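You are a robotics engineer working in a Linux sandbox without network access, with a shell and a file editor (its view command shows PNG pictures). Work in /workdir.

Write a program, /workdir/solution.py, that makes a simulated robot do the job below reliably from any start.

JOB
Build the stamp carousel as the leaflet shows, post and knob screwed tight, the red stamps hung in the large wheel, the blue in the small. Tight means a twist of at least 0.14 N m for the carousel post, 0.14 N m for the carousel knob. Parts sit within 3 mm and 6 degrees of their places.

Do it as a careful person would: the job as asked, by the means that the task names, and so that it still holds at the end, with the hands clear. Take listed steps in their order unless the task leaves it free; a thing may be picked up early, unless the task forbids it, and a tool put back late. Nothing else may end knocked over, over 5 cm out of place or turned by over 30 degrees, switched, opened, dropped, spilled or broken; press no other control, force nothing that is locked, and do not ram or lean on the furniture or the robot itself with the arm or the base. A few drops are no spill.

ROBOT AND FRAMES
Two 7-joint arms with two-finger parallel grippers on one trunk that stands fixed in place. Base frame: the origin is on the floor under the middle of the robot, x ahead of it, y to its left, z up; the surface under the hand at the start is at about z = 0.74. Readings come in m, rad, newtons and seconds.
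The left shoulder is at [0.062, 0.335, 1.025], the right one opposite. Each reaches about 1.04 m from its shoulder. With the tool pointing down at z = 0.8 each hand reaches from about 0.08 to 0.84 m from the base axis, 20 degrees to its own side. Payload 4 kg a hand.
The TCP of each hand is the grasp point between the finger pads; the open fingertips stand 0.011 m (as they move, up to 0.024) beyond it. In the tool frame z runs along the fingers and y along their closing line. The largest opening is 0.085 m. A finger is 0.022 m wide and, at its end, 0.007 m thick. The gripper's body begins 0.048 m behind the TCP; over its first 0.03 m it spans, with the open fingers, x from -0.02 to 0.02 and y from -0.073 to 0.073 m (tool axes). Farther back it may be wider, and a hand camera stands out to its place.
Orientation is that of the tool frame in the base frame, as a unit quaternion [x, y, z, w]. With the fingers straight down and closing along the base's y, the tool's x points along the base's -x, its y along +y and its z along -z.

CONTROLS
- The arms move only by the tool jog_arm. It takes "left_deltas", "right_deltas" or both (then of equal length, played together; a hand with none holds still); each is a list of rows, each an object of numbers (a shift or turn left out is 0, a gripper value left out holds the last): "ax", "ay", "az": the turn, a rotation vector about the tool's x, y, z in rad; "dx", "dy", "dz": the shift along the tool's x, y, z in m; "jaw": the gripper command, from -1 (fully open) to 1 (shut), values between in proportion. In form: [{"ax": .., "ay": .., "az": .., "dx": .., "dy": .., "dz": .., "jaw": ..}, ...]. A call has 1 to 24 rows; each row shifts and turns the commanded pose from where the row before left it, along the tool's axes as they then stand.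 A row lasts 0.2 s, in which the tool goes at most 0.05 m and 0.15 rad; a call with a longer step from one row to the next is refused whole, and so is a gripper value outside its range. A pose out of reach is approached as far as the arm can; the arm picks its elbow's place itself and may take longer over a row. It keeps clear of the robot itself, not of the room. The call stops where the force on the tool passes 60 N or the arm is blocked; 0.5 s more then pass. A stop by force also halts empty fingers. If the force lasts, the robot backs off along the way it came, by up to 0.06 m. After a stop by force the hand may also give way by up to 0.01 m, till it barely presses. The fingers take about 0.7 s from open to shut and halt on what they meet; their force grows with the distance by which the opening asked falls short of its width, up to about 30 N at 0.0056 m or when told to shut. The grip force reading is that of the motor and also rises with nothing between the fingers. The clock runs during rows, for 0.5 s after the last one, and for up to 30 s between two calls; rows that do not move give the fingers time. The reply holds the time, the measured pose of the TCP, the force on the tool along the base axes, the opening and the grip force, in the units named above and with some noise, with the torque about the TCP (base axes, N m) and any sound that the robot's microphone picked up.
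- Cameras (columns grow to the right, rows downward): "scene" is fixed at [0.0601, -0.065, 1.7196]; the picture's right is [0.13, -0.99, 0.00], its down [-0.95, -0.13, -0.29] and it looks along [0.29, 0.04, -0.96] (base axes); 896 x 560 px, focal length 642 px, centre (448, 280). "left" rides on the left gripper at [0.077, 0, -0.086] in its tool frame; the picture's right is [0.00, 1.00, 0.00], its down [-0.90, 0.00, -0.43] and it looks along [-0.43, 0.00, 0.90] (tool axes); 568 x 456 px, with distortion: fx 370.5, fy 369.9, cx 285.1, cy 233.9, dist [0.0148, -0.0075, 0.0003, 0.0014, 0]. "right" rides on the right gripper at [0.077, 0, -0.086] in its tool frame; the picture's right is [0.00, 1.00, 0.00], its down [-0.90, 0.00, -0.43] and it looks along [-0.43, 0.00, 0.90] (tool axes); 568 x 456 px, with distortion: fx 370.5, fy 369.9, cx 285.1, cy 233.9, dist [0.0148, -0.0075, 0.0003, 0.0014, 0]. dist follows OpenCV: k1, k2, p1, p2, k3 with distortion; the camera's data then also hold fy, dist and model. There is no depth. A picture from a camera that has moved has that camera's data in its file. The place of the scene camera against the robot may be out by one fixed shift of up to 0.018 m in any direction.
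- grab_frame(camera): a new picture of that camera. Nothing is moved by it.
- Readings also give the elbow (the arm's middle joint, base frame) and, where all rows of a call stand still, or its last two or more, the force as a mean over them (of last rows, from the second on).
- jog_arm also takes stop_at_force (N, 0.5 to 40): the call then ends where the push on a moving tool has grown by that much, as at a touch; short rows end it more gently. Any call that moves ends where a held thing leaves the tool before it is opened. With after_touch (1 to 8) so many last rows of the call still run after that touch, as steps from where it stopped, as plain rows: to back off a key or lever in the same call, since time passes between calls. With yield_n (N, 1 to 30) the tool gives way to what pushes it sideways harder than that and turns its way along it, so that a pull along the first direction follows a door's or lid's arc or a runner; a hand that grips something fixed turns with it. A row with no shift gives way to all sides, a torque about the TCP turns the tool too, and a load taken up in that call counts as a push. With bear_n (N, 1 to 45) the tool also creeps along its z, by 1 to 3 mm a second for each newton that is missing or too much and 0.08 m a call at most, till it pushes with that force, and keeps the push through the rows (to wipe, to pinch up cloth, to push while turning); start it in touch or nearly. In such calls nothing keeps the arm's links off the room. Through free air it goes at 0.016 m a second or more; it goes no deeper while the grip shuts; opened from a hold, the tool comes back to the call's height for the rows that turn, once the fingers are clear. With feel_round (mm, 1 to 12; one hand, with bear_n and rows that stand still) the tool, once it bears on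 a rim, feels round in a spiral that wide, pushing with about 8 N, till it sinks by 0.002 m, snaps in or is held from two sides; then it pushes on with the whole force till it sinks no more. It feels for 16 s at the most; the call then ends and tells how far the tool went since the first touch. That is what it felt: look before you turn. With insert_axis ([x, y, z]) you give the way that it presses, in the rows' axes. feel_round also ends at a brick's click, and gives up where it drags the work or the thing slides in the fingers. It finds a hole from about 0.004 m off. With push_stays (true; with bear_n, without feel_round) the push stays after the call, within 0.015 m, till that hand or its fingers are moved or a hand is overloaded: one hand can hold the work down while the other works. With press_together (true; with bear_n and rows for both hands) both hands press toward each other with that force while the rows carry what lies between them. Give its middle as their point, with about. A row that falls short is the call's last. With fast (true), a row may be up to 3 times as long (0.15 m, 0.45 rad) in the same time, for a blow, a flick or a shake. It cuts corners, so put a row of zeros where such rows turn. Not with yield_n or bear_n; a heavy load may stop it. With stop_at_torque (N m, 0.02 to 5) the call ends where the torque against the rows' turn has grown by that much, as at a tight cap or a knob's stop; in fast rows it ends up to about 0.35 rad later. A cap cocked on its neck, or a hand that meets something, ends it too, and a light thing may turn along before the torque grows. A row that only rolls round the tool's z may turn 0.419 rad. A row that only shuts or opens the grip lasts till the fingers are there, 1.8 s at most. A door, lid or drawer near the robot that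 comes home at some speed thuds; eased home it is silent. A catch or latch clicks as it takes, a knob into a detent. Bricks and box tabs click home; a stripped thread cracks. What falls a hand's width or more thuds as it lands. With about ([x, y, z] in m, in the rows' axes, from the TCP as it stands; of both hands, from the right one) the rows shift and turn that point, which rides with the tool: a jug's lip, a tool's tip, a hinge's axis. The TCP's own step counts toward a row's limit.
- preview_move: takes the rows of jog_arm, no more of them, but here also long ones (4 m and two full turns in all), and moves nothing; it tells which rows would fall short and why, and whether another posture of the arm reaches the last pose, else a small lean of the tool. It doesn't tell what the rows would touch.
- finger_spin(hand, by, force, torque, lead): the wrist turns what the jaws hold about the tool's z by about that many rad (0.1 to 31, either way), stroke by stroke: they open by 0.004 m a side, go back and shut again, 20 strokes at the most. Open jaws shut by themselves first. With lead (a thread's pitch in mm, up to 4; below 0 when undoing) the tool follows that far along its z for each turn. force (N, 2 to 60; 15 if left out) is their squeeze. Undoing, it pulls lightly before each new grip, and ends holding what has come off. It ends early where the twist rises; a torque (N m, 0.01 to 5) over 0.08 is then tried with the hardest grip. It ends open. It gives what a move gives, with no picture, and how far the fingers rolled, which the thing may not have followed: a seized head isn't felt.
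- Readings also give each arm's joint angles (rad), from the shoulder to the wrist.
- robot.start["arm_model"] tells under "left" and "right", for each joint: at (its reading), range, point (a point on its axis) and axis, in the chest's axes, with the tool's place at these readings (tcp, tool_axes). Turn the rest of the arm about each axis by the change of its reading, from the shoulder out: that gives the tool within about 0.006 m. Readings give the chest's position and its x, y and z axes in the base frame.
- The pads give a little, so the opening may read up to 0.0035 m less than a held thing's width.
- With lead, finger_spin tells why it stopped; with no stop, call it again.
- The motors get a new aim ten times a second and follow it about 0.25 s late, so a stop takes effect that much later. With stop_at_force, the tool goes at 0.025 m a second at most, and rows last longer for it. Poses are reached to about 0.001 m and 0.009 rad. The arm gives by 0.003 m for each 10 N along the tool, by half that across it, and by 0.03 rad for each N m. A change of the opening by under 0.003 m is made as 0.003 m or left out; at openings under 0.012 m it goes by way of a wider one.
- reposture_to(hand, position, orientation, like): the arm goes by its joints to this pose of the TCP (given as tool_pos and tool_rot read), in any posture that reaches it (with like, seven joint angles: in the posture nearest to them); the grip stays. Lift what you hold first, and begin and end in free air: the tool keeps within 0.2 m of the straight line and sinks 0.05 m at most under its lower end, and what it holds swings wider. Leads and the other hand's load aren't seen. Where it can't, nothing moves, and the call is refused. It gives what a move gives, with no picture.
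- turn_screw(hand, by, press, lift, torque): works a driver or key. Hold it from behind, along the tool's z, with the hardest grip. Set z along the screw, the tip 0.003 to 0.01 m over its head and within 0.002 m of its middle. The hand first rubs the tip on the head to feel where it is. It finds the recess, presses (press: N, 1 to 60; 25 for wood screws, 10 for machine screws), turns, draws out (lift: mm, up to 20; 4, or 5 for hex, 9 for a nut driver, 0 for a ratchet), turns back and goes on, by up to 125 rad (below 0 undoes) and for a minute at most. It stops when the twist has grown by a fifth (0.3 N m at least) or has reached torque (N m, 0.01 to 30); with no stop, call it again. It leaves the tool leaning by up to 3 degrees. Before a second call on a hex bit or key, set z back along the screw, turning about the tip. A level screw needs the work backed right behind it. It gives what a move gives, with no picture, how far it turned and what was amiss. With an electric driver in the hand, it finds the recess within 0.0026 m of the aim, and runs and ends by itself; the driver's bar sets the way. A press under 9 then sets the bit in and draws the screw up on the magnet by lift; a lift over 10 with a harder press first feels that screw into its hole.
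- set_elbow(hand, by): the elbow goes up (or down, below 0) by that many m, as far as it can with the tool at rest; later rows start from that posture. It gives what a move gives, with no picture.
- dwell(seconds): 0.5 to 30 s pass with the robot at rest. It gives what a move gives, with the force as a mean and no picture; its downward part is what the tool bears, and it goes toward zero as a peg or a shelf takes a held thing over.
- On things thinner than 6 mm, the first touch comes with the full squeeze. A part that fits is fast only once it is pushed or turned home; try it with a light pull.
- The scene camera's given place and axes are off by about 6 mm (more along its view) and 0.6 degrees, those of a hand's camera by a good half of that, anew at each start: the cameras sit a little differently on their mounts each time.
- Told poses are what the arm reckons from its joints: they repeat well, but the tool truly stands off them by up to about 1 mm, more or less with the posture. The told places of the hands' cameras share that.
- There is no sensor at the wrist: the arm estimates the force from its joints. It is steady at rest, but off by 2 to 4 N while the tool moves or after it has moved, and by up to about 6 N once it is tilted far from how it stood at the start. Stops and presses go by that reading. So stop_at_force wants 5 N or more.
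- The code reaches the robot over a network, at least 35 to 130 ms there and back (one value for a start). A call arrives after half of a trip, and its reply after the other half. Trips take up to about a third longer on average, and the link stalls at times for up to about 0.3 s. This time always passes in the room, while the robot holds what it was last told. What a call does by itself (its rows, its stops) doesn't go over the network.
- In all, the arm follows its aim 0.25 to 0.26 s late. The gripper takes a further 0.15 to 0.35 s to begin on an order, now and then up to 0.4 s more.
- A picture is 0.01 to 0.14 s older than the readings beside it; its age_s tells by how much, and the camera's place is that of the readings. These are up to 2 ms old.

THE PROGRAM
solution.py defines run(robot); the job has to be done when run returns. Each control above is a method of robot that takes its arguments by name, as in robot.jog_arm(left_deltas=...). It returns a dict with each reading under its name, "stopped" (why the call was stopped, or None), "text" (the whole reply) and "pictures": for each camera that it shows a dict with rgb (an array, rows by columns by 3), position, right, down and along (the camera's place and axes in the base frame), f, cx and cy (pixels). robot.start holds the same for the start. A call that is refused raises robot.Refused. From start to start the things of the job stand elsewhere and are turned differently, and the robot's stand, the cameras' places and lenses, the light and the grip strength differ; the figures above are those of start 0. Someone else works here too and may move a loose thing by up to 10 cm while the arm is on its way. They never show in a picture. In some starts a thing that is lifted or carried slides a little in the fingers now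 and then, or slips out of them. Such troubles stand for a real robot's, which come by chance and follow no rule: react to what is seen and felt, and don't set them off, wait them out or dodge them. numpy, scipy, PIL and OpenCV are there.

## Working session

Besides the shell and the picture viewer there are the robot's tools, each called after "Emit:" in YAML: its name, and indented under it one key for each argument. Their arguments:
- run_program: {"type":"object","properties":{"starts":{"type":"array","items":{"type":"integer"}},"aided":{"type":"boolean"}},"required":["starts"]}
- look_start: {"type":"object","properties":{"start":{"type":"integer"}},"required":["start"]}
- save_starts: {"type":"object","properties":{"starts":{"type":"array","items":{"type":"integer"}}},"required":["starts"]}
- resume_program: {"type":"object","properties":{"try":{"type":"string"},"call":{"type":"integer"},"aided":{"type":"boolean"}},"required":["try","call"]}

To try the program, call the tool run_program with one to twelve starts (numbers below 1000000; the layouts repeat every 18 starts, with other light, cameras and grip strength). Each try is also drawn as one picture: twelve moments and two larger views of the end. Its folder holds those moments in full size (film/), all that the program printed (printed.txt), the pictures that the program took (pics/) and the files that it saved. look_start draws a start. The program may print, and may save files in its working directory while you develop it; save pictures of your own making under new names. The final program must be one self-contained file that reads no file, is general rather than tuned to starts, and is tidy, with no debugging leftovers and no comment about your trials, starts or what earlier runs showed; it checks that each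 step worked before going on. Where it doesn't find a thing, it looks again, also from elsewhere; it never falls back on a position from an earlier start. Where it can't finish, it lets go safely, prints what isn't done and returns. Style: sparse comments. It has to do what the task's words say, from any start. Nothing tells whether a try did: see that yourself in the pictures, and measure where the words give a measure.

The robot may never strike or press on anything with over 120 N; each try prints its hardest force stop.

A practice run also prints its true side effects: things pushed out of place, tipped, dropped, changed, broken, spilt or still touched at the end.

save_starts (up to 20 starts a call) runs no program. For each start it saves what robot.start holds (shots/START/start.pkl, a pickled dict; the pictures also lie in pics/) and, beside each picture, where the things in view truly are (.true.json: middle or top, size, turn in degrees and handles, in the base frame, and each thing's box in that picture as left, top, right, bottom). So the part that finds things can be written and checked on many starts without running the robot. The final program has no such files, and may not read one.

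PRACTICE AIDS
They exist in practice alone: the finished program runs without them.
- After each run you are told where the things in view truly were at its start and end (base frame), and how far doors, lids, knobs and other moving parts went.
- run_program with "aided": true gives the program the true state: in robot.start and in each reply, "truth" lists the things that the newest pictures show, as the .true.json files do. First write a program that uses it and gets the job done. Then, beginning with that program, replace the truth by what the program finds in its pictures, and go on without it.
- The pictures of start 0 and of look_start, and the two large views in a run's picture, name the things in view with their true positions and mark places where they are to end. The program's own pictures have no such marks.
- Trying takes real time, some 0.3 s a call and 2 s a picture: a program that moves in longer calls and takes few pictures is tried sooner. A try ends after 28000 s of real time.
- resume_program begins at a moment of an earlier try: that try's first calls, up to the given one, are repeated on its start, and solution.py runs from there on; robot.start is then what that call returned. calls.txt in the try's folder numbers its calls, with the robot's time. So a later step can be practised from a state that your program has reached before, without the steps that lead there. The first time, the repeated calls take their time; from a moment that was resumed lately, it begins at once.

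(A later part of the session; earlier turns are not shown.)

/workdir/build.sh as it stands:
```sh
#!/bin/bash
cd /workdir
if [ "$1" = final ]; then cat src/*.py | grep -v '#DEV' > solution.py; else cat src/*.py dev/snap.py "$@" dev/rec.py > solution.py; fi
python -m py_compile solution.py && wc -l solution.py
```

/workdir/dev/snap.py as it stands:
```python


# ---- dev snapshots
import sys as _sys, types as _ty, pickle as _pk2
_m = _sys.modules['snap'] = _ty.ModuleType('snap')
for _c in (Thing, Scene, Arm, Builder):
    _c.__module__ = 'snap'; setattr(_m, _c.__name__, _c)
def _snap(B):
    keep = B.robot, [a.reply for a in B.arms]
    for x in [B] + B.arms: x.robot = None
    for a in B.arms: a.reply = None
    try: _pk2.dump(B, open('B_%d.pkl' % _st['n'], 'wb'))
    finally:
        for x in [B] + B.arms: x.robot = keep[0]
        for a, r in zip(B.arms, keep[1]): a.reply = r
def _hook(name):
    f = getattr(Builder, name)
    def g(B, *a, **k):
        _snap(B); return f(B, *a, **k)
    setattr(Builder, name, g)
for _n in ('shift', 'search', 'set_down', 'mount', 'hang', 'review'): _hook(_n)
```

```bash
cd /workdir && cat src/1_shapes.py src/2_vision.py | head -330
```

```text
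"""Builds the stamp carousel: washer, large wheel, red stamps, post, washer, small wheel, blue stamps, knob.

The parts are found by fitting their outlines to the hand cameras' pictures, which also
calibrates the cameras. A pose of a hand is (x, y, z, yaw, tilt); its fingers always close level.
"""
import contextlib
import copy
import functools
import itertools

import cv2
import numpy as np
from scipy.ndimage import gaussian_filter1d
from scipy.spatial.transform import Rotation

log = lambda *a: None #DEV
MM = 0.001
UP = np.array([0.0, 0.0, 1.0])
TABLE = 0.74
MAT_HALF, MAT_THICKNESS, MAT_FROM_BASE = np.array([0.15, 0.30]), 0.009, np.array([-0.02, 0.0, 0.0])
LEAFLET_WIDTH, LEAFLET_TOP, LEAFLET_LEAN = 0.42, 0.28, np.radians(26)
PEG_HEIGHT = 0.008
PITCH = 1.25  # of the threads, in mm a turn


def stamp_shape(tint, foot):
    return [(tint, [(11, 44), (11, 56), (7, 62)]), ('plain', [(4.5, 17), (4.5, 30), (4.5, 44)]),
            ('plain', [(foot - 1, 0), (foot, 2.5), (foot, 13), (4.5, 17)])]


# Convex pieces of revolution: a tint and a profile of (radius, height) in mm. The first is the one looked for.
SHAPES = {
    'red': stamp_shape('red', 14),
    'blue': stamp_shape('blue', 12),
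    'washer': [('brass', [(6, 0), (14, 0), (14, 5)])],
    'knob': [('dark', [(10, 16), (15, 19), (15, 29), (9, 33)]), ('brass', [(8, 0), (8, 16)])],
    'post': [('brass', [(12.5, 50), (12.5, 65)]), ('steel', [(8, 0), (8, 25), (8, 50)]), ('steel', [(8, 65), (8, 76)]),
             ('steel', [(5, 76), (5, 103), (4, 114)])],
    'large': [('light', [(35, 0), (55, 0), (75, 0), (75, 6.5)]), ('steel', [(15, 5), (15, 22)])],
    'small': [('light', [(35, 0), (53, 0), (53, 6.5)]), ('steel', [(15, 5), (15, 22)])],
    'base': [('dark', [(55, 0), (55, 10), (9, 26)]), ('steel', [(9, 26), (9, 80)]),
             ('steel', [(5, 80), (5, 108), (4, 120)])],
    'peg': [('plain', [(10, 0), (10, 8)]), ('plain', [(4, 8), (4, 20)])],
    'cup': [('plain', [(16, 0), (16, 14)])],
    'mat': [],
}
PARTS = {'large': 1, 'small': 1, 'red': 6, 'blue': 4, 'washer': 2, 'post': 1, 'knob': 1}
NAMES = {'large': 'large wheel', 'small': 'small wheel', 'red': 'red stamp', 'blue': 'blue stamp', 'washer': 'washer',
         'post': 'post', 'knob': 'knob'}
WHEELS = {'large': (75, 60, 6), 'small': (53, 38, 4)}  # radius and slot circle in mm, number of slots
LYING = {'red': (93, 75, 60), 'blue': (91, 75, 60), 'knob': (71, 95, 118, 150, 180), 'post': (85,)}  # degrees of tilt
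# How each material differs from its surroundings, in the logarithms of red, green and blue.
TINTS = {'red': (1, -1, 0), 'blue': (-1, 0, 1), 'brass': (0.5, 0.5, -1), 'mat': (-1, 0, 1),
         'light': (0.3, 0.3, 0.4), 'dark': (-0.4, -0.35, -0.25),
         'rim': (0, 0, 0), 'plain': (0, 0, 0), 'steel': (0, 0, 0)}
TRUST = {'plain': 0.6, 'steel': 0.15}
VIVID = {'red': 0.3, 'blue': 0.35}  # the least tint of these paints


def turn(vector):
    return Rotation.from_rotvec(vector).as_matrix()


def spin(angle):
    return turn(angle * UP)


def heading(angle):
    return np.array([np.cos(angle), np.sin(angle), 0.0])


def bearing(v):
    return np.arctan2(v[1], v[0])


def unit(v):
    return v / (np.linalg.norm(v, axis=-1, keepdims=True) + 1e-12)


def wrap(angle, period=2 * np.pi):
    return (angle + period / 2) % period - period / 2


def apart(a, b):
    return np.hypot(a[0] - b[0], a[1] - b[1])


def arc(radius, z, angles):
    """Points in metres and outward normals, side by side."""
    c, s, one = np.cos(angles), np.sin(angles), np.ones(len(angles))
    return np.c_[radius * MM * c, radius * MM * s, z * MM * one, c, s, 0 * one]


def circle(count):
    return np.arange(count) * 2 * np.pi / count


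def wheel_edges(radius, pitch, slots):
    side = np.linspace(pitch + 2, radius - 6, 3)
    sector = np.vstack([arc(radius, 6.5, np.linspace(10 / radius, 2 * np.pi / slots - 10 / radius, 16)),
                        arc(5.5, 5, np.linspace(np.pi / 2, 3 * np.pi / 2, 7)) * [1, 1, 1, -1, -1, 1]
                        + [pitch * MM, 0, 0, 0, 0, 0],
                        [(x * MM, k * 5.5 * MM, 5 * MM, 0, -k, 0) for x in side for k in (-1, 1)]])
    rim = np.vstack([(sector.reshape(-1, 3) @ spin(a).T).reshape(-1, 6) for a in circle(slots)])
    return [('rim', rim), ('dark', arc(5.5, 22, circle(16)))]


def mat_edges():
    x, y = MAT_HALF
    return [('mat', np.array([(k * x, v, 0, k, 0, 0) for k in (-1, 1) for v in np.arange(0.01 - y, y, 0.01)]
                             + [(u, k * y, 0, 0, k, 0) for k in (-1, 1) for u in np.arange(0.01 - x, x, 0.01)]))]


EDGES = {'mat': mat_edges(), **{kind: wheel_edges(*size) for kind, size in WHEELS.items()}}
HULLS = {kind: [np.vstack([arc(r, z, circle(int(32 + r)))[:, :3] for r, z in profile]) for _, profile in pieces]
         for kind, pieces in SHAPES.items()}
CYLINDERS = {kind: MM * np.array([(max(p)[0], p[0][1], p[-1][1]) for _, p in pieces]).reshape(-1, 3)
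             for kind, pieces in SHAPES.items()}
MARKS = {kind: MM * np.mean([z for r, z in pieces[0][1] if r == max(pieces[0][1])[0]]) if pieces else 0.0
         for kind, pieces in SHAPES.items()}


class Thing:
    """A part or fixture; its origin is the middle of its underside."""
    riders = ()  # things that are fitted along with it, in its frame

    def __init__(self, kind, o, R=None):
        self.kind, self.o, self.R = kind, np.array(o, float), np.eye(3) if R is None else R
        self.loose = kind in PARTS

    def place(self, points):
        return points @ self.R.T + self.o

    def at(self, height):
        return self.o + height * self.axis

    @property
    def axis(self):
        return self.R[:, 2]

    @property
    def tilt(self):
        return np.arccos(np.clip(self.R[2, 2], -1, 1))

    @property
    def lying(self):
        return self.kind in LYING and self.tilt > 0.25

    @property
    def yaw(self):
        return bearing(self.R[:, 0])

    @property
    def mark(self):
        return self.at(MARKS[self.kind])

    @property
    def points(self):
        return self.place(np.vstack(HULLS[self.kind]))

    @property
    def bottom(self):
        return self.points[:, 2].min()

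    @property
    def top(self):
        return self.points[:, 2].max()

    @property
    def radius(self):
        return CYLINDERS[self.kind][:, 0].max()

    def seen_from(self, p, R):
        return Thing(self.kind, (self.o - p) @ R, R.T @ self.R)

    def shift(self, twist, pivot):
        R = turn(twist[3:])
        self.o, self.R = pivot + R @ (self.o - pivot) + twist[:3], R @ self.R


def solids(things):
    """The things as cylinders: origins, axes, and (radius, bottom, top)."""
    counts = [len(CYLINDERS[t.kind]) for t in things]
    return (np.repeat(np.reshape([t.o for t in things], (-1, 3)), counts, 0),
            np.repeat(np.reshape([t.axis for t in things], (-1, 3)), counts, 0),
            np.vstack([np.zeros((0, 3))] + [CYLINDERS[t.kind] for t in things]))


def tip_depth(opening):
    return MM * (np.sqrt(57.1 ** 2 - (opening / 2 / MM - 5.6) ** 2) - 32.8)


def finger_boxes(opening):
    """(x0, x1, y0, y1, z0, z1) in the tool frame, in metres."""
    h, t = opening / 2 / MM, tip_depth(opening) / MM
    half = np.array([(-11, 11, h, h + 7, t - 38, t), (-11, 11, h, h + 14, t - 38, t - 7),
                     (-19, 19, h - 2, h + 32, t - 58, t - 36), (-20, 20, 0, max(h + 35, 69), -70, t - 56)])
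    return MM * np.vstack([half, half * [1, 1, -1, -1, 1, 1]])


# ---------------------------------------------------------------- pictures

class View:
    """A hand camera's picture. Its pose comes from the tool's and from the calibrated mount."""

    def __init__(self, picture, arm):
        self.rgb = picture['rgb']
        self.arm, self.tool, self.opening = arm, (arm.p, arm.R), arm.opening
        self.f = np.array([picture['f'], picture.get('fy', picture['f'])])
        self.centre = np.array([picture['cx'], picture['cy']]) - 0.5
        self.dist = np.array(picture.get('dist', np.zeros(5)), float)
        self.nudge = np.zeros(6)
        self.update()

    def update(self):
        twist, (p, R), (place, axes) = self.arm.eye + self.nudge, self.tool, self.arm.mount
        self.C, self.R = p + R @ (place + twist[:3] @ axes), turn(twist[3:]).T @ axes @ R.T
        covered = np.zeros(self.rgb.shape[:2], np.uint8)
        for box in finger_boxes(self.opening):
            corners = np.array(list(itertools.product(*box.reshape(3, 2)))) @ R.T + p
            cv2.fillConvexPoly(covered, cv2.convexHull(self.project(corners).astype(np.int32)), 1)
        covered[[0, -1]] = covered[:, [0, -1]] = 1
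        self.clear = cv2.dilate(covered, np.ones((11, 11))) == 0

    def project(self, points):
        c = (points - self.C) @ self.R.T
        x, y = (c[..., :2] / np.maximum(c[..., 2:], 0.01)).T
        k1, k2, p1, p2, k3 = self.dist
        r = np.minimum(x * x + y * y, 2.0)
        gain = 1 + r * (k1 + r * (k2 + r * k3))
        bent = [x * gain + 2 * p1 * x * y + p2 * (r + 2 * x * x), y * gain + p1 * (r + 2 * y * y) + 2 * p2 * x * y]
        return np.stack(bent, -1) * self.f + self.centre

    def sees(self, points):
        u, v = np.clip(self.project(points), 0, np.array(self.clear.shape[::-1]) - 1).astype(int).T
        return self.clear[v, u] & ((points - self.C) @ self.R[2] > 0.03)

    def plan(self, tint, z, corner, size, cell):
        """One tint as seen on the level plane z, rows along x and columns along y, and where it is seen."""
        K = np.array([[self.f[0], 0, self.centre[0]], [0, self.f[1], self.centre[1]], [0, 0, 1]])
        H = K @ self.R @ np.c_[[0, cell, 0], [cell, 0, 0], np.r_[corner, z] - self.C]
        shape = tuple(int(s / cell) for s in size[::-1])
        layers = np.dstack([np.log(self.rgb + np.float32(12)) @ np.float32(TINTS[tint]), self.clear.astype(np.float32)])
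        flat = cv2.warpPerspective(layers, H, shape, flags=cv2.INTER_LINEAR | cv2.WARP_INVERSE_MAP,
                                   borderMode=cv2.BORDER_REPLICATE)
        ahead = H[2, 0] * np.arange(shape[0]) + H[2, 1] * np.arange(shape[1])[:, None] + H[2, 2] > 0.03
        return flat[..., 0], (flat[..., 1] > 0.99) & ahead


def outline(view, thing):
    """Yields stretches of the outline: points, their outward normals in the picture, tint, piece."""
    for piece, hull in enumerate(HULLS[thing.kind]):
        if piece == 0 and thing.kind in WHEELS:
            continue
        points = thing.place(hull)
        uv = view.project(points)
        order = cv2.convexHull(uv.astype(np.float32), returnPoints=False)[:, 0]
        order = np.r_[order, order[0]]
        steps = np.diff(uv[order], axis=0)
        run = np.r_[0, np.cumsum(np.hypot(*steps.T))]
        marks = np.linspace(0, run[-1], int(np.clip(run[-1] / 3, 8, 120)), endpoint=False)
        side = np.minimum(np.searchsorted(run, marks, 'right'), len(steps)) - 1
        yield (np.stack([np.interp(marks, run, c) for c in points[order].T], 1), unit(steps[side, ::-1] * [1, -1]),
               SHAPES[thing.kind][piece][0], piece)
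    for piece, (tint, edge) in enumerate(EDGES.get(thing.kind, [])):
        points, normals = thing.place(edge[:, :3]), edge[:, 3:] @ thing.R.T
        far = (tint == 'dark') | ((unit(view.C - points) * normals).sum(1) < 0.03)
        points, normals = points[far], normals[far]
        along = view.project(points + 1e-4 * np.cross(thing.axis, normals)) - view.project(points)
        yield points, unit(along[:, ::-1] * [-1, 1]), tint, piece


def hidden(points, camera, origins, axes, sizes, margin):
    """For each point and cylinder, whether the cylinder stands between the point and the camera."""
    start, way = points[:, None] - origins, (camera - points)[:, None]
    height, climb = (start * axes).sum(2), (way * axes).sum(2) + 1e-12
    start, way = start - height[..., None] * axes, way - climb[..., None] * axes
    ends = (sizes[:, 1] - margin / 2 - height) / climb, (sizes[:, 2] + margin / 2 - height) / climb
    near, far = np.maximum(np.minimum(*ends), 0), np.minimum(np.maximum(*ends), 1)
    closest = np.clip(-(start * way).sum(2) / ((way * way).sum(2) + 1e-12), near, far)
    return (near < far) & (np.linalg.norm(start + closest[..., None] * way, axis=2) < sizes[:, 0] + margin)


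def find_edges(view, uv, normals, tints, reach):
    """Searches along the normals; gives each edge's offset in pixels and its strength from 0 to 1."""
    steps = np.arange(-reach - 4, reach + 4.01, 0.5)
    profile = 0.0
    for side in (-1, 0, 1):
        middle = uv + side * normals[:, ::-1] * [1, -1]
        grid = (middle[:, None] + steps[:, None] * normals[:, None]).astype(np.float32)
        profile = profile + cv2.remap(view.rgb, grid, None, cv2.INTER_LINEAR, borderMode=cv2.BORDER_REPLICATE) / 3
    fall = -gaussian_filter1d(np.log(profile + 12), 2, axis=1, order=1)
    score = np.where(tints.any(1)[:, None], (fall * tints[:, None]).sum(2), 0.6 * np.linalg.norm(fall, axis=2))
    rows = np.arange(len(uv))
    best = np.argmax(score * np.exp(-0.5 * (steps / reach) ** 2) * (abs(steps) <= reach), 1)
    slope = gaussian_filter1d(profile, 2, axis=1, order=1)
    slope = (slope * unit(slope[rows, best])[:, None]).sum(2)
    window = np.clip(best[:, None] + np.arange(-3, 4), 1, len(steps) - 2)
    peak = window[rows, np.argmax(slope[rows[:, None], window], 1)]
    a, b, c = (slope[rows, peak + k] for k in (-1, 0, 1))
    offset = steps[peak] + 0.25 * np.clip((a - c) / np.minimum(a - 2 * b + c, -1e-6), -1, 1)
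    return offset, np.clip((score[rows, best] - 0.008) / 0.02, 0, 1) * (b >= a) * (b >= c)


class Match:
    """The edges found within reach (mm) of a thing's outline in one view."""

    def __init__(self, view, thing, others, reach):
        self.view, self.thing, self.shown = view, thing, 0.0
        if thing.kind != 'mat' and not 0.03 < (thing.mark - view.C) @ view.R[2] < 0.6:
            return
        stretches = list(outline(view, thing))
        points, normals = (np.vstack([s[k] for s in stretches]) for k in (0, 1))
        counts = [len(s[0]) for s in stretches]
        piece = np.repeat([s[3] for s in stretches], counts)
        keep = view.sees(points) & (np.linalg.norm(points - view.C, axis=1) < 0.6)
        if keep.sum() < 8:
            return
        own = hidden(points, view.C, *solids([thing]), 0.7 * MM)
        own &= piece[:, None] != np.arange(len(SHAPES[thing.kind]))
        keep &= ~(own[:, 1:] if thing.kind in WHEELS else own).any(1)
        keep[keep] = ~hidden(points[keep], view.C, *solids(others), 2 * MM).any(1)
        if keep.sum() < 8:
            return
        self.shown = max(keep[piece == 0].mean(), 0.01)
        self.points, self.normals = points[keep], normals[keep]
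        self.trust = np.repeat([TRUST.get(s[2], 1.0) for s in stretches], counts)[keep]
        tints = np.repeat([TINTS[s[2]] for s in stretches], counts, 0)[keep]
        self.reach = max(2, round(reach * MM * view.f[0] / np.linalg.norm(self.points - view.C, axis=1).mean()))
        self.offset, self.strength = find_edges(view, view.project(self.points), self.normals, tints, self.reach)
```

```bash
cd /workdir && ./build.sh final && awk 'length>120' solution.py; grep -n -e DEV -e 'log(' solution.py | grep -v np.log; python -m pyflakes solution.py 2>&1 | head; cp solution.py dev/final_037.py; cp -r src dev/src_037; diff dev/final_030.py solution.py
```

```text
1679 solution.py
python3.13: No module named pyflakes
524,525c524,525
<             # The last joint tells which full turn the yaw is on.
<             yaw = bearing(self.p - self.WRIST * self.R[:, 2] - self.shoulder) + self.sign * (np.pi - self.joints[6])
---
>             roll = np.pi - self.joints[4] - self.joints[6]  # tells which full turn the yaw is on
>             yaw = bearing(self.p - self.WRIST * self.R[:, 2] - self.shoulder) + self.sign * roll
535a536,540
>     @property
>     def contorted(self):
>         """Whether the shoulder is near its stop or the wrist is bent over backwards."""
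>         return abs(self.joints[0]) > 2 or self.joints[1] < -0.25 or self.joints[5] < 0
> 
605,610c610,615
<         """Takes the usual posture with the hand at home."""
<         position, orientation = self.home[:3].tolist(), Rotation.from_matrix(frame(self.home)).as_quat().tolist()
<         with contextlib.suppress(self.robot.Refused):
<             reply = self.robot.reposture_to(hand=self.side, position=position, orientation=orientation,
<                                             like=self.POSTURE)
<             self.read(reply, resync=True)
---
>         """Takes the usual posture with the hand at home, if need be by way of a straight wrist."""
>         straight = np.array([0.6, 0.6 * self.sign, 1.17, 3.6 * self.sign, 1.1])
>         for pose in (straight, self.home) if self.joints[5] < 0 else (self.home,):
>             goal = dict(position=pose[:3].tolist(), orientation=Rotation.from_matrix(frame(pose)).as_quat().tolist())
>             with contextlib.suppress(self.robot.Refused):
>                 self.read(self.robot.reposture_to(hand=self.side, like=self.POSTURE, **goal), resync=True)
881c886
<         """Gets the other hand out of the way, and this arm out of a posture that is near its shoulder's stop."""
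---
>         """Gets the other hand out of the way, and this arm into a good posture."""
884c889
<         if not arm.held and (arm.joints[1] < -0.25 or abs(arm.joints[0]) > 2):
---
>         if arm.contorted and not arm.held:
886c891,892
<             arm.unwind()
---
>             if arm.pose[2] > 1.04:
>                 arm.unwind()
889,891c895,902
<         if np.abs(arm.pose - arm.home).max() > 0.02:
<             over = [arm.drawn_in(level(arm.pose, max(1.05, arm.pose[2]))), arm.home]
<             arm.move(*(next(self.routes(arm, arm.home), over) if self.scene else over))
---
>         if np.abs(arm.pose - arm.home).max() < 0.02:
>             return
>         over = [arm.drawn_in(level(arm.pose, max(1.05, arm.pose[2]))), arm.home]
>         if not arm.move(*(next(self.routes(arm, arm.home), over) if self.scene else over)) and self.scene:
>             # The wrist's stops may keep it from rising straight up.
>             slant = between(arm.pose, [arm.home], 0.01, 0.15)
>             if min(self.scene.gaps(slant, arm.opening, arm.held and arm.hold, [arm.held])) > 0.005:
>                 arm.move(arm.home)
1336a1348,1355
>     def drift(self, wheel):
>         """How far the wheel is turned from the leaflet's picture, in which two slots lie along the mat."""
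>         return wrap(wheel.yaw - self.scene.mat.yaw - np.pi / 2, 2 * np.pi / WHEELS[wheel.kind][2])
> 
>     def follow_wheels(self):
>         for (wheel, k), stamp in self.hung.items():
>             stamp.o = self.slot(wheel, k)[1]
> 
1348,1349c1367
<         for (wheel, k), stamp in self.hung.items():
<             stamp.o = self.slot(wheel, k)[1]
---
>         self.follow_wheels()
1451,1453c1469,1470
<         if thing.kind in WHEELS:  # two slots lie along the mat, as the leaflet shows them
<             yaws = yaws_like(arm.pose[3] + self.scene.mat.yaw + np.pi / 2 - thing.yaw,
<                              2 * np.pi / WHEELS[thing.kind][2])
---
>         if thing.kind in WHEELS:
>             yaws = yaws_like(arm.pose[3] - self.drift(thing), 2 * np.pi / WHEELS[thing.kind][2])
1571c1588
<         """Slides the held stamp into the slot beside it and lets it down."""
---
>         """Slides the held stamp into the slot beside it, turns the wheel back by it if need be, and lets it down."""
1579c1596,1599
<             arm.creep(rest, stride=0.003)
---
>             wheel.R = spin(wheel.yaw - np.clip(self.drift(wheel), -0.06, 0.06))
>             self.follow_wheels()
>             shift, place = np.r_[self.slot(wheel, k)[1] - place, 0, 0], self.slot(wheel, k)[1]
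>             arm.creep(inside + shift, rest + shift, stride=0.003)
```

Emit:
run_program:
  starts: [312,313,314,315,316,317,318,319,320,321,322,323]

```text
start 312: the program ran to its end; ended at 1004 s after 455 calls; force stops 0; side effects: none; picture: runs/037_start312/film.png
truly, at the start (base frame, m): brass washer middle [0.488, -0.035, 0.759], turned -90.0 degrees; large wheel middle [0.542, 0.27, 0.76], turned -92.0 degrees; red knob stamp middle [0.315, 0.438, 0.771], turned -26.0 degrees; red knob stamp middle [0.344, 0.251, 0.78], turned -150.0 degrees; red knob stamp middle [0.558, 0.138, 0.78], turned -170.0 degrees; red knob stamp middle [0.503, 0.451, 0.771], turned 155.0 degrees; red knob stamp middle [0.398, 0.315, 0.78], turned -90.0 degrees; red knob stamp middle [0.41, 0.016, 0.78], turned -134.0 degrees; brass washer middle [0.428, -0.035, 0.759], turned -90.0 degrees; small wheel middle [0.533, -0.125, 0.76], turned -90.0 degrees; blue knob stamp middle [0.32, 0.151, 0.78], turned 32.0 degrees; blue knob stamp middle [0.381, -0.161, 0.78], turned 3.0 degrees; blue knob stamp middle [0.446, -0.127, 0.78], turned 117.0 degrees; blue knob stamp middle [0.338, -0.102, 0.78], turned -136.0 degrees; carousel post middle [0.563, -0.03, 0.806], turned 90.0 degrees; carousel knob middle [0.288, 0.095, 0.756], turned -46.0 degrees
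truly, at the end (base frame, m): large wheel middle [0.473, 0.11, 0.845], turned -90.0 degrees; red knob stamp middle [0.473, 0.17, 0.826], turned -27.0 degrees; red knob stamp middle [0.472, 0.049, 0.826], turned -57.0 degrees; red knob stamp middle [0.421, 0.08, 0.826], turned -112.0 degrees; red knob stamp middle [0.421, 0.141, 0.826], turned 157.0 degrees; red knob stamp middle [0.524, 0.139, 0.826], turned 147.0 degrees; red knob stamp middle [0.525, 0.078, 0.826], turned -163.0 degrees; small wheel middle [0.473, 0.11, 0.948], turned -90.0 degrees; blue knob stamp middle [0.473, 0.147, 0.929], turned 32.0 degrees; blue knob stamp middle [0.472, 0.073, 0.929], turned 17.0 degrees; blue knob stamp middle [0.51, 0.109, 0.929], turned 100.0 degrees; blue knob stamp middle [0.436, 0.109, 0.929], turned -62.0 degrees; carousel post middle [0.473, 0.11, 0.914], turned 75.0 degrees; carousel knob middle [0.473, 0.11, 0.977], turned -42.0 degrees; folded yellow t-shirt middle [0.463, -0.335, 0.771], turned -89.0 degrees; folded yellow t-shirt middle [0.473, -0.331, 0.75], turned -91.0 degrees
The carousel is built.

start 313: the program ran to its end; ended at 1017 s after 454 calls; force stops 0; side effects: none; picture: runs/037_start313/film.png
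truly, at the start (base frame, m): brass washer middle [0.488, -0.035, 0.759], turned -90.0 degrees; large wheel middle [0.521, 0.32, 0.76], turned -90.0 degrees; red knob stamp middle [0.405, 0.352, 0.78], turned -116.0 degrees; red knob stamp middle [0.377, 0.265, 0.78], turned -17.0 degrees; red knob stamp middle [0.505, 0.027, 0.78], turned -90.0 degrees; red knob stamp middle [0.341, 0.443, 0.771], turned -134.0 degrees; red knob stamp middle [0.35, 0.133, 0.78], turned 12.0 degrees; red knob stamp middle [0.316, 0.223, 0.78], turned 160.0 degrees; brass washer middle [0.428, -0.035, 0.759], turned -90.0 degrees; small wheel middle [0.533, -0.125, 0.76], turned -90.0 degrees; blue knob stamp middle [0.368, 0.053, 0.78], turned 135.0 degrees; blue knob stamp middle [0.312, 0.055, 0.78], turned 93.0 degrees; blue knob stamp middle [0.335, -0.04, 0.78], turned 128.0 degrees; blue knob stamp middle [0.403, -0.155, 0.78], turned -90.0 degrees; carousel post middle [0.563, -0.03, 0.806], turned 90.0 degrees; carousel knob middle [0.305, -0.177, 0.765], turned -12.0 degrees
truly, at the end (base frame, m): large wheel middle [0.473, 0.11, 0.845], turned -91.0 degrees; red knob stamp middle [0.421, 0.14, 0.826], turned -72.0 degrees; red knob stamp middle [0.525, 0.138, 0.826], turned -45.0 degrees; red knob stamp middle [0.422, 0.081, 0.826], turned -47.0 degrees; red knob stamp middle [0.474, 0.169, 0.826], turned -120.0 degrees; red knob stamp middle [0.526, 0.08, 0.826], turned 12.0 degrees; red knob stamp middle [0.473, 0.048, 0.826], turned -107.0 degrees; small wheel middle [0.473, 0.11, 0.948], turned -90.0 degrees; blue knob stamp middle [0.474, 0.147, 0.929], turned 122.0 degrees; blue knob stamp middle [0.436, 0.11, 0.929], turned 123.0 degrees; blue knob stamp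 middle [0.474, 0.072, 0.929], turned -142.0 degrees; blue knob stamp middle [0.511, 0.109, 0.929], turned -95.0 degrees; carousel post middle [0.473, 0.11, 0.914], turned 76.0 degrees; carousel knob middle [0.473, 0.11, 0.977], turned 65.0 degrees; folded yellow t-shirt middle [0.463, -0.335, 0.771], turned -89.0 degrees; folded yellow t-shirt middle [0.473, -0.331, 0.75], turned -91.0 degrees
The carousel is built.

start 314: the program ran to its end; ended at 941 s after 433 calls; force stops 0; side effects: none; picture: runs/037_start314/film.png
truly, at the start (base frame, m): brass washer middle [0.488, -0.235, 0.759], turned -90.0 degrees; large wheel middle [0.521, 0.12, 0.76], turned -90.0 degrees; red knob stamp middle [0.368, 0.245, 0.771], turned 20.0 degrees; red knob stamp middle [0.385, 0.097, 0.78], turned 110.0 degrees; red knob stamp middle [0.324, -0.124, 0.78], turned -129.0 degrees; red knob stamp middle [0.418, 0.189, 0.78], turned 8.0 degrees; red knob stamp middle [0.349, -0.009, 0.78], turned 4.0 degrees; red knob stamp middle [0.598, -0.006, 0.78], turned -176.0 degrees; brass washer middle [0.428, -0.235, 0.759], turned -90.0 degrees; small wheel middle [0.538, -0.346, 0.76], turned -89.0 degrees; blue knob stamp middle [0.317, -0.2, 0.78], turned 39.0 degrees; blue knob stamp middle [0.427, -0.371, 0.78], turned -123.0 degrees; blue knob stamp middle [0.499, -0.182, 0.78], turned 149.0 degrees; blue knob stamp middle [0.351, -0.31, 0.78], turned 15.0 degrees; carousel post middle [0.563, -0.23, 0.806], turned 90.0 degrees; carousel knob middle [0.552, -0.001, 0.765], turned 173.0 degrees
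truly, at the end (base frame, m): large wheel middle [0.473, -0.09, 0.845], turned -91.0 degrees; red knob stamp middle [0.474, -0.031, 0.826], turned 51.0 degrees; red knob stamp middle [0.525, -0.062, 0.826], turned 48.0 degrees; red knob stamp middle [0.471, -0.151, 0.826], turned -114.0 degrees; red knob stamp middle [0.422, -0.06, 0.826], turned 67.0 degrees; red knob stamp middle [0.421, -0.119, 0.826], turned -11.0 degrees; red knob stamp middle [0.524, -0.121, 0.826], turned -71.0 degrees; small wheel middle [0.473, -0.09, 0.948], turned -90.0 degrees; blue knob stamp middle [0.473, -0.127, 0.929], turned -123.0 degrees; blue knob stamp middle [0.473, -0.053, 0.929], turned 115.0 degrees; blue knob stamp middle [0.436, -0.09, 0.929], turned 14.0 degrees; carousel post middle [0.473, -0.09, 0.914], turned 92.0 degrees; carousel knob middle [0.473, -0.09, 0.977], turned -169.0 degrees; folded yellow t-shirt middle [0.463, -0.535, 0.771], turned -89.0 degrees; folded yellow t-shirt middle [0.473, -0.53, 0.75], turned -91.0 degrees
The carousel is built.

start 315: the program ran to its end; ended at 1104 s after 521 calls; force stops 0; side effects: none; picture: runs/037_start315/film.png
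truly, at the start (base frame, m): brass washer middle [0.488, -0.135, 0.759], turned -90.0 degrees; large wheel middle [0.521, 0.22, 0.76], turned -90.0 degrees; red knob stamp middle [0.404, 0.366, 0.752], turned -158.0 degrees; red knob stamp middle [0.338, 0.215, 0.78], turned -90.0 degrees; red knob stamp middle [0.578, 0.107, 0.78], turned 145.0 degrees; red knob stamp middle [0.315, 0.351, 0.771], turned 153.0 degrees; red knob stamp middle [0.313, 0.074, 0.78], turned 151.0 degrees; red knob stamp middle [0.642, -0.026, 0.766], turned 21.0 degrees; brass washer middle [0.428, -0.135, 0.759], turned -90.0 degrees; small wheel middle [0.544, -0.215, 0.76], turned 178.0 degrees; blue knob stamp middle [0.442, -0.176, 0.78], turned -171.0 degrees; blue knob stamp middle [0.46, -0.089, 0.78], turned 112.0 degrees; blue knob stamp middle [0.351, -0.032, 0.78], turned -79.0 degrees; blue knob stamp middle [0.311, -0.073, 0.78], turned 93.0 degrees; carousel post middle [0.563, -0.13, 0.806], turned 90.0 degrees; carousel knob middle [0.355, 0.127, 0.765], turned 122.0 degrees
truly, at the end (base frame, m): large wheel middle [0.472, 0.01, 0.845], turned -91.0 degrees; red knob stamp middle [0.421, 0.04, 0.826], turned 129.0 degrees; red knob stamp middle [0.42, -0.02, 0.826], turned -30.0 degrees; red knob stamp middle [0.524, 0.038, 0.826], turned 85.0 degrees; red knob stamp middle [0.473, 0.069, 0.826], turned -178.0 degrees; red knob stamp middle [0.523, -0.021, 0.826], turned -151.0 degrees; red knob stamp middle [0.471, -0.05, 0.826], turned 115.0 degrees; small wheel middle [0.473, 0.01, 0.948], turned 180.0 degrees; blue knob stamp middle [0.473, -0.028, 0.929], turned -171.0 degrees; blue knob stamp middle [0.436, 0.01, 0.929], turned 113.0 degrees; blue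 knob stamp middle [0.474, 0.047, 0.929], turned -51.0 degrees; blue knob stamp middle [0.511, 0.01, 0.929], turned 2.0 degrees; carousel knob middle [0.473, 0.01, 0.977], turned 173.0 degrees; folded yellow t-shirt middle [0.463, -0.435, 0.771], turned -89.0 degrees; folded yellow t-shirt middle [0.473, -0.431, 0.75], turned -91.0 degrees
The carousel is built.

start 316: the program ran to its end; ended at 1004 s after 471 calls; force stops 0; side effects: none; picture: runs/037_start316/film.png
truly, at the start (base frame, m): brass washer middle [0.488, -0.085, 0.759], turned -90.0 degrees; large wheel middle [0.521, 0.27, 0.76], turned -90.0 degrees; red knob stamp middle [0.438, 0.39, 0.771], turned 106.0 degrees; red knob stamp middle [0.395, 0.183, 0.78], turned 145.0 degrees; red knob stamp middle [0.432, -0.035, 0.78], turned -158.0 degrees; red knob stamp middle [0.297, 0.375, 0.771], turned 23.0 degrees; red knob stamp middle [0.319, 0.15, 0.78], turned -23.0 degrees; red knob stamp middle [0.321, 0.062, 0.78], turned 106.0 degrees; brass washer middle [0.428, -0.085, 0.759], turned -90.0 degrees; small wheel middle [0.503, -0.177, 0.76], turned -179.0 degrees; blue knob stamp middle [0.358, -0.215, 0.78], turned 167.0 degrees; blue knob stamp middle [0.384, -0.017, 0.78], turned -70.0 degrees; blue knob stamp middle [0.338, -0.004, 0.78], turned 158.0 degrees; blue knob stamp middle [0.34, -0.09, 0.78], turned -14.0 degrees; carousel post middle [0.563, -0.08, 0.806], turned 90.0 degrees; carousel knob middle [0.56, 0.09, 0.765], turned -102.0 degrees
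truly, at the end (base frame, m): large wheel middle [0.473, 0.06, 0.845], turned -90.0 degrees; red knob stamp middle [0.472, 0.119, 0.826], turned 107.0 degrees; red knob stamp middle [0.421, 0.088, 0.826], turned -174.0 degrees; red knob stamp middle [0.473, -0.001, 0.826], turned -143.0 degrees; red knob stamp middle [0.421, 0.029, 0.826], turned 83.0 degrees; red knob stamp middle [0.524, 0.089, 0.826], turned -32.0 degrees; small wheel middle [0.473, 0.06, 0.948], turned 178.0 degrees; blue knob stamp middle [0.473, 0.023, 0.929], turned 146.0 degrees; blue knob stamp middle [0.436, 0.06, 0.929], turned -78.0 degrees; blue knob stamp middle [0.474, 0.097, 0.929], turned 143.0 degrees; blue knob stamp middle [0.51, 0.059, 0.929], turned -79.0 degrees; carousel post middle [0.473, 0.06, 0.914], turned 86.0 degrees; carousel knob middle [0.473, 0.06, 0.977], turned -150.0 degrees; folded yellow t-shirt middle [0.463, -0.385, 0.771], turned -89.0 degrees; folded yellow t-shirt middle [0.473, -0.381, 0.75], turned -91.0 degrees
The carousel is built.

start 317: the program ran to its end; ended at 1017 s after 452 calls; force stops 0; side effects: none; picture: runs/037_start317/film.png
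truly, at the start (base frame, m): brass washer middle [0.488, -0.135, 0.759], turned -90.0 degrees; large wheel middle [0.521, 0.22, 0.76], turned -90.0 degrees; red knob stamp middle [0.349, 0.307, 0.78], turned -61.0 degrees; red knob stamp middle [0.316, 0.202, 0.78], turned 138.0 degrees; red knob stamp middle [0.356, 0.043, 0.78], turned 99.0 degrees; red knob stamp middle [0.415, 0.274, 0.78], turned -90.0 degrees; red knob stamp middle [0.593, 0.088, 0.78], turned -113.0 degrees; red knob stamp middle [0.376, -0.1, 0.78], turned 0.0 degrees; brass washer middle [0.428, -0.135, 0.759], turned -90.0 degrees; small wheel middle [0.533, -0.225, 0.76], turned -90.0 degrees; blue knob stamp middle [0.381, -0.22, 0.78], turned -161.0 degrees; blue knob stamp middle [0.4, -0.274, 0.78], turned -52.0 degrees; blue knob stamp middle [0.37, -0.145, 0.78], turned -3.0 degrees; blue knob stamp middle [0.447, -0.179, 0.78], turned 47.0 degrees; carousel post middle [0.563, -0.13, 0.806], turned 90.0 degrees; carousel knob middle [0.305, -0.048, 0.765], turned 29.0 degrees
truly, at the end (base frame, m): large wheel middle [0.472, 0.011, 0.845], turned -93.0 degrees; red knob stamp middle [0.475, 0.07, 0.826], turned -49.0 degrees; red knob stamp middle [0.419, -0.017, 0.826], turned -164.0 degrees; red knob stamp middle [0.521, -0.021, 0.826], turned 111.0 degrees; red knob stamp middle [0.422, 0.042, 0.826], turned -48.0 degrees; red knob stamp middle [0.525, 0.037, 0.826], turned -158.0 degrees; red knob stamp middle [0.469, -0.049, 0.826], turned 10.0 degrees; small wheel middle [0.472, 0.011, 0.948], turned -94.0 degrees; blue knob stamp middle [0.435, 0.014, 0.929], turned -176.0 degrees; blue knob stamp middle [0.47, -0.026, 0.929], turned -72.0 degrees; blue knob stamp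 middle [0.51, 0.009, 0.929], turned 99.0 degrees; blue knob stamp middle [0.474, 0.048, 0.929], turned 157.0 degrees; carousel post middle [0.472, 0.011, 0.914], turned 83.0 degrees; carousel knob middle [0.472, 0.011, 0.977], turned 23.0 degrees; folded yellow t-shirt middle [0.463, -0.435, 0.771], turned -89.0 degrees; folded yellow t-shirt middle [0.473, -0.43, 0.75], turned -91.0 degrees
Trouble: the large wheel is not where it was.
Trouble: the blue stamp slipped out of the fingers.
The carousel is built.

start 318: the program ran to its end; ended at 1040 s after 482 calls; force stops 0; side effects: none; picture: runs/037_start318/film.png
truly, at the start (base frame, m): brass washer middle [0.488, -0.185, 0.759], turned -90.0 degrees; large wheel middle [0.494, 0.154, 0.76], turned 170.0 degrees; red knob stamp middle [0.331, 0.307, 0.752], turned 176.0 degrees; red knob stamp middle [0.328, 0.179, 0.78], turned -6.0 degrees; red knob stamp middle [0.308, -0.034, 0.78], turned 106.0 degrees; red knob stamp middle [0.421, 0.295, 0.771], turned -30.0 degrees; red knob stamp middle [0.311, 0.085, 0.78], turned 63.0 degrees; red knob stamp middle [0.572, -0.024, 0.78], turned -127.0 degrees; brass washer middle [0.428, -0.185, 0.759], turned -90.0 degrees; small wheel middle [0.533, -0.275, 0.76], turned -90.0 degrees; blue knob stamp middle [0.58, -0.088, 0.78], turned 171.0 degrees; blue knob stamp middle [0.29, -0.253, 0.771], turned -129.0 degrees; blue knob stamp middle [0.317, 0.019, 0.78], turned 165.0 degrees; blue knob stamp middle [0.363, -0.204, 0.78], turned -54.0 degrees; carousel post middle [0.563, -0.18, 0.806], turned 90.0 degrees; carousel knob middle [0.311, -0.129, 0.765], turned 123.0 degrees
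truly, at the end (base frame, m): large wheel middle [0.473, -0.04, 0.845], turned 150.0 degrees; red knob stamp middle [0.422, -0.01, 0.826], turned -72.0 degrees; red knob stamp middle [0.421, -0.069, 0.826], turned 54.0 degrees; red knob stamp middle [0.472, -0.1, 0.826], turned 120.0 degrees; red knob stamp middle [0.474, 0.019, 0.826], turned -31.0 degrees; red knob stamp middle [0.526, -0.01, 0.826], turned -55.0 degrees; red knob stamp middle [0.525, -0.069, 0.826], turned 22.0 degrees; small wheel middle [0.472, -0.039, 0.948], turned -90.0 degrees; blue knob stamp middle [0.435, -0.04, 0.929], turned 170.0 degrees; blue knob stamp middle [0.472, -0.076, 0.929], turned -145.0 degrees; blue knob stamp middle [0.473, -0.002, 0.929], turned 149.0 degrees; blue knob stamp middle [0.509, -0.038, 0.929], turned 71.0 degrees; carousel post middle [0.473, -0.039, 0.914], turned 81.0 degrees; carousel knob middle [0.473, -0.039, 0.977], turned 125.0 degrees; folded yellow t-shirt middle [0.463, -0.485, 0.771], turned -89.0 degrees; folded yellow t-shirt middle [0.473, -0.48, 0.75], turned -91.0 degrees
The carousel is built.

start 319: the program ran to its end; ended at 1281 s after 655 calls; force stops 0; side effects: none; picture: runs/037_start319/film.png
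truly, at the start (base frame, m): brass washer middle [0.538, -0.085, 0.759], turned -90.0 degrees; large wheel middle [0.571, 0.27, 0.76], turned -90.0 degrees; red knob stamp middle [0.463, 0.475, 0.771], turned 74.0 degrees; red knob stamp middle [0.375, 0.142, 0.78], turned -20.0 degrees; red knob stamp middle [0.404, 0.264, 0.78], turned -49.0 degrees; red knob stamp middle [0.415, 0.375, 0.771], turned -26.0 degrees; red knob stamp middle [0.41, -0.061, 0.78], turned 70.0 degrees; red knob stamp middle [0.423, -0.108, 0.78], turned 166.0 degrees; brass washer middle [0.478, -0.085, 0.759], turned -90.0 degrees; small wheel middle [0.583, -0.175, 0.76], turned -90.0 degrees; blue knob stamp middle [0.371, -0.224, 0.78], turned -27.0 degrees; blue knob stamp middle [0.362, -0.069, 0.78], turned 67.0 degrees; blue knob stamp middle [0.629, -0.024, 0.78], turned 99.0 degrees; blue knob stamp middle [0.501, -0.232, 0.78], turned -99.0 degrees; carousel post middle [0.613, -0.08, 0.806], turned 90.0 degrees; carousel knob middle [0.723, 0.022, 0.758], turned 84.0 degrees
truly, at the end (base frame, m): large wheel middle [0.523, 0.061, 0.845], turned -91.0 degrees; red knob stamp middle [0.523, 0.12, 0.826], turned 43.0 degrees; red knob stamp middle [0.576, 0.09, 0.826], turned -152.0 degrees; red knob stamp middle [0.472, 0.091, 0.826], turned -25.0 degrees; small wheel middle [0.523, 0.061, 0.948], turned -89.0 degrees; blue knob stamp middle [0.524, 0.024, 0.929], turned -27.0 degrees; blue knob stamp middle [0.56, 0.062, 0.929], turned -23.0 degrees; blue knob stamp middle [0.522, 0.099, 0.929], turned 82.0 degrees; blue knob stamp middle [0.486, 0.061, 0.929], turned -113.0 degrees; carousel knob middle [0.523, 0.061, 0.977], turned -139.0 degrees; folded yellow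 t-shirt middle [0.513, -0.384, 0.771], turned -89.0 degrees; folded yellow t-shirt middle [0.523, -0.38, 0.75], turned -91.0 degrees
Trouble: the knob is not where it was.
Trouble: the knob is not where it was.
Trouble: the knob is not where it was.
Trouble: the knob is not where it was.
Trouble: the knob is not where it was.
Trouble: the knob is not where it was.
Trouble: the knob is not where it was.
The carousel is built.

start 320: the program ran to its end; ended at 975 s after 445 calls; force stops 0; side effects: none; picture: runs/037_start320/film.png
truly, at the start (base frame, m): brass washer middle [0.538, -0.085, 0.759], turned -90.0 degrees; large wheel middle [0.571, 0.27, 0.76], turned -90.0 degrees; red knob stamp middle [0.367, 0.324, 0.78], turned 147.0 degrees; red knob stamp middle [0.45, 0.264, 0.78], turned 78.0 degrees; red knob stamp middle [0.356, 0.034, 0.78], turned 35.0 degrees; red knob stamp middle [0.454, 0.359, 0.78], turned -62.0 degrees; red knob stamp middle [0.386, 0.15, 0.78], turned -162.0 degrees; red knob stamp middle [0.623, 0.114, 0.78], turned -71.0 degrees; brass washer middle [0.478, -0.085, 0.759], turned -90.0 degrees; small wheel middle [0.583, -0.175, 0.76], turned -90.0 degrees; blue knob stamp middle [0.368, -0.121, 0.78], turned -104.0 degrees; blue knob stamp middle [0.41, 0.056, 0.78], turned -174.0 degrees; blue knob stamp middle [0.438, -0.057, 0.78], turned 86.0 degrees; blue knob stamp middle [0.392, -0.015, 0.78], turned -104.0 degrees; carousel post middle [0.613, -0.08, 0.806], turned 90.0 degrees; carousel knob middle [0.461, -0.221, 0.765], turned -89.0 degrees
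truly, at the end (base frame, m): large wheel middle [0.522, 0.06, 0.845], turned -90.0 degrees; red knob stamp middle [0.523, 0.12, 0.826], turned 176.0 degrees; red knob stamp middle [0.471, 0.03, 0.826], turned 136.0 degrees; red knob stamp middle [0.471, 0.09, 0.826], turned -33.0 degrees; red knob stamp middle [0.574, 0.089, 0.826], turned -177.0 degrees; small wheel middle [0.523, 0.06, 0.948], turned -89.0 degrees; blue knob stamp middle [0.523, 0.023, 0.929], turned -88.0 degrees; blue knob stamp middle [0.522, 0.097, 0.929], turned -171.0 degrees; blue knob stamp middle [0.56, 0.06, 0.929], turned -5.0 degrees; blue knob stamp middle [0.486, 0.06, 0.929], turned -45.0 degrees; carousel post middle [0.523, 0.06, 0.914], turned -152.0 degrees; carousel knob middle [0.523, 0.06, 0.977], turned -91.0 degrees; folded yellow t-shirt middle [0.513, -0.385, 0.771], turned -89.0 degrees; folded yellow t-shirt middle [0.523, -0.381, 0.75], turned -91.0 degrees
The carousel is built.

start 321: the program ran to its end; ended at 962 s after 428 calls; force stops 0; side effects: none; picture: runs/037_start321/film.png
truly, at the start (base frame, m): brass washer middle [0.438, -0.185, 0.759], turned -90.0 degrees; large wheel middle [0.471, 0.17, 0.76], turned -90.0 degrees; red knob stamp middle [0.324, 0.208, 0.78], turned 141.0 degrees; red knob stamp middle [0.297, -0.077, 0.78], turned 140.0 degrees; red knob stamp middle [0.351, 0.153, 0.78], turned 157.0 degrees; red knob stamp middle [0.547, 0.285, 0.771], turned 132.0 degrees; red knob stamp middle [0.294, 0.15, 0.78], turned -13.0 degrees; red knob stamp middle [0.295, -0.005, 0.78], turned 42.0 degrees; brass washer middle [0.378, -0.185, 0.759], turned -90.0 degrees; small wheel middle [0.524, -0.289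, 0.76], turned 89.0 degrees; blue knob stamp middle [0.453, -0.143, 0.78], turned 162.0 degrees; blue knob stamp middle [0.404, -0.234, 0.78], turned -116.0 degrees; blue knob stamp middle [0.311, -0.155, 0.78], turned -105.0 degrees; blue knob stamp middle [0.35, -0.33, 0.78], turned -134.0 degrees; carousel post middle [0.513, -0.18, 0.806], turned 90.0 degrees; carousel knob middle [0.426, -0.325, 0.765], turned 78.0 degrees
truly, at the end (base frame, m): large wheel middle [0.423, -0.04, 0.845], turned -91.0 degrees; red knob stamp middle [0.372, -0.01, 0.826], turned -156.0 degrees; red knob stamp middle [0.422, -0.1, 0.826], turned 169.0 degrees; red knob stamp middle [0.371, -0.071, 0.826], turned -144.0 degrees; red knob stamp middle [0.473, -0.071, 0.826], turned 72.0 degrees; small wheel middle [0.423, -0.04, 0.948], turned 92.0 degrees; blue knob stamp middle [0.422, -0.003, 0.929], turned -148.0 degrees; blue knob stamp middle [0.385, -0.041, 0.929], turned -121.0 degrees; blue knob stamp middle [0.46, -0.038, 0.929], turned 31.0 degrees; blue knob stamp middle [0.425, -0.077, 0.929], turned -122.0 degrees; carousel post middle [0.423, -0.04, 0.914], turned 86.0 degrees; folded yellow t-shirt middle [0.413, -0.485, 0.771], turned -89.0 degrees; folded yellow t-shirt middle [0.423, -0.48, 0.75], turned -91.0 degrees
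The carousel is built.

start 322: the program ran to its end; ended at 985 s after 437 calls; force stops 0; side effects: none; picture: runs/037_start322/film.png
truly, at the start (base frame, m): brass washer middle [0.538, -0.085, 0.759], turned -90.0 degrees; large wheel middle [0.571, 0.27, 0.76], turned -90.0 degrees; red knob stamp middle [0.352, 0.398, 0.771], turned -109.0 degrees; red knob stamp middle [0.421, 0.0, 0.78], turned -63.0 degrees; red knob stamp middle [0.371, -0.006, 0.78], turned -162.0 degrees; red knob stamp middle [0.449, 0.395, 0.771], turned -164.0 degrees; red knob stamp middle [0.397, 0.198, 0.78], turned -91.0 degrees; red knob stamp middle [0.637, 0.067, 0.78], turned 104.0 degrees; brass washer middle [0.478, -0.085, 0.759], turned -90.0 degrees; small wheel middle [0.583, -0.175, 0.76], turned -90.0 degrees; blue knob stamp middle [0.34, -0.151, 0.771], turned -66.0 degrees; blue knob stamp middle [0.387, -0.074, 0.78], turned 66.0 degrees; blue knob stamp middle [0.36, -0.216, 0.78], turned 150.0 degrees; blue knob stamp middle [0.468, -0.197, 0.78], turned 64.0 degrees; carousel post middle [0.613, -0.08, 0.806], turned 90.0 degrees; carousel knob middle [0.355, 0.06, 0.765], turned 87.0 degrees
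truly, at the end (base frame, m): large wheel middle [0.523, 0.059, 0.845], turned -90.0 degrees; red knob stamp middle [0.523, 0.118, 0.826], turned -94.0 degrees; red knob stamp middle [0.47, 0.028, 0.826], turned -36.0 degrees; red knob stamp middle [0.575, 0.029, 0.826], turned -87.0 degrees; red knob stamp middle [0.471, 0.088, 0.826], turned -151.0 degrees; red knob stamp middle [0.575, 0.088, 0.826], turned -133.0 degrees; red knob stamp middle [0.523, -0.001, 0.826], turned 154.0 degrees; small wheel middle [0.524, 0.06, 0.948], turned -89.0 degrees; blue knob stamp middle [0.561, 0.061, 0.929], turned -124.0 degrees; blue knob stamp middle [0.524, 0.097, 0.929], turned 54.0 degrees; blue knob stamp middle [0.525, 0.022, 0.929], turned 136.0 degrees; blue knob stamp middle [0.487, 0.058, 0.929], turned 52.0 degrees; carousel post middle [0.523, 0.06, 0.914], turned 87.0 degrees; carousel knob middle [0.523, 0.06, 0.977], turned 116.0 degrees; folded yellow t-shirt middle [0.513, -0.384, 0.771], turned -89.0 degrees; folded yellow t-shirt middle [0.523, -0.38, 0.75], turned -91.0 degrees
The carousel is built.

start 323: the program ran to its end; ended at 984 s after 452 calls; force stops 0; side effects: none; picture: runs/037_start323/film.png
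truly, at the start (base frame, m): brass washer middle [0.588, -0.135, 0.759], turned -90.0 degrees; large wheel middle [0.621, 0.22, 0.76], turned -90.0 degrees; red knob stamp middle [0.582, 0.351, 0.771], turned 72.0 degrees; red knob stamp middle [0.667, 0.1, 0.78], turned -72.0 degrees; red knob stamp middle [0.426, 0.177, 0.78], turned 139.0 degrees; red knob stamp middle [0.469, 0.345, 0.771], turned -112.0 degrees; red knob stamp middle [0.676, 0.027, 0.78], turned 52.0 degrees; red knob stamp middle [0.427, -0.034, 0.78], turned 36.0 degrees; brass washer middle [0.528, -0.135, 0.759], turned -90.0 degrees; small wheel middle [0.633, -0.225, 0.76], turned -90.0 degrees; blue knob stamp middle [0.524, -0.267, 0.78], turned -33.0 degrees; blue knob stamp middle [0.451, -0.141, 0.78], turned -28.0 degrees; blue knob stamp middle [0.428, -0.094, 0.78], turned 126.0 degrees; blue knob stamp middle [0.482, -0.046, 0.78], turned 176.0 degrees; carousel post middle [0.663, -0.13, 0.806], turned 90.0 degrees; carousel knob middle [0.389, 0.085, 0.756], turned -160.0 degrees
truly, at the end (base frame, m): large wheel middle [0.573, 0.01, 0.845], turned -92.0 degrees; red knob stamp middle [0.574, 0.069, 0.826], turned 13.0 degrees; red knob stamp middle [0.623, -0.021, 0.826], turned -122.0 degrees; red knob stamp middle [0.521, -0.019, 0.826], turned -121.0 degrees; red knob stamp middle [0.523, 0.041, 0.826], turned -99.0 degrees; red knob stamp middle [0.626, 0.038, 0.826], turned -50.0 degrees; red knob stamp middle [0.572, -0.049, 0.826], turned 47.0 degrees; small wheel middle [0.573, 0.01, 0.948], turned -91.0 degrees; blue knob stamp middle [0.536, 0.011, 0.929], turned -48.0 degrees; blue knob stamp middle [0.572, -0.027, 0.929], turned 44.0 degrees; blue knob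 stamp middle [0.61, 0.009, 0.929], turned 82.0 degrees; blue knob stamp middle [0.573, 0.047, 0.929], turned 160.0 degrees; carousel post middle [0.573, 0.01, 0.914], turned 80.0 degrees; carousel knob middle [0.573, 0.01, 0.977], turned -128.0 degrees; folded yellow t-shirt middle [0.563, -0.434, 0.771], turned -89.0 degrees; folded yellow t-shirt middle [0.573, -0.43, 0.75], turned -91.0 degrees
The carousel is built.
```

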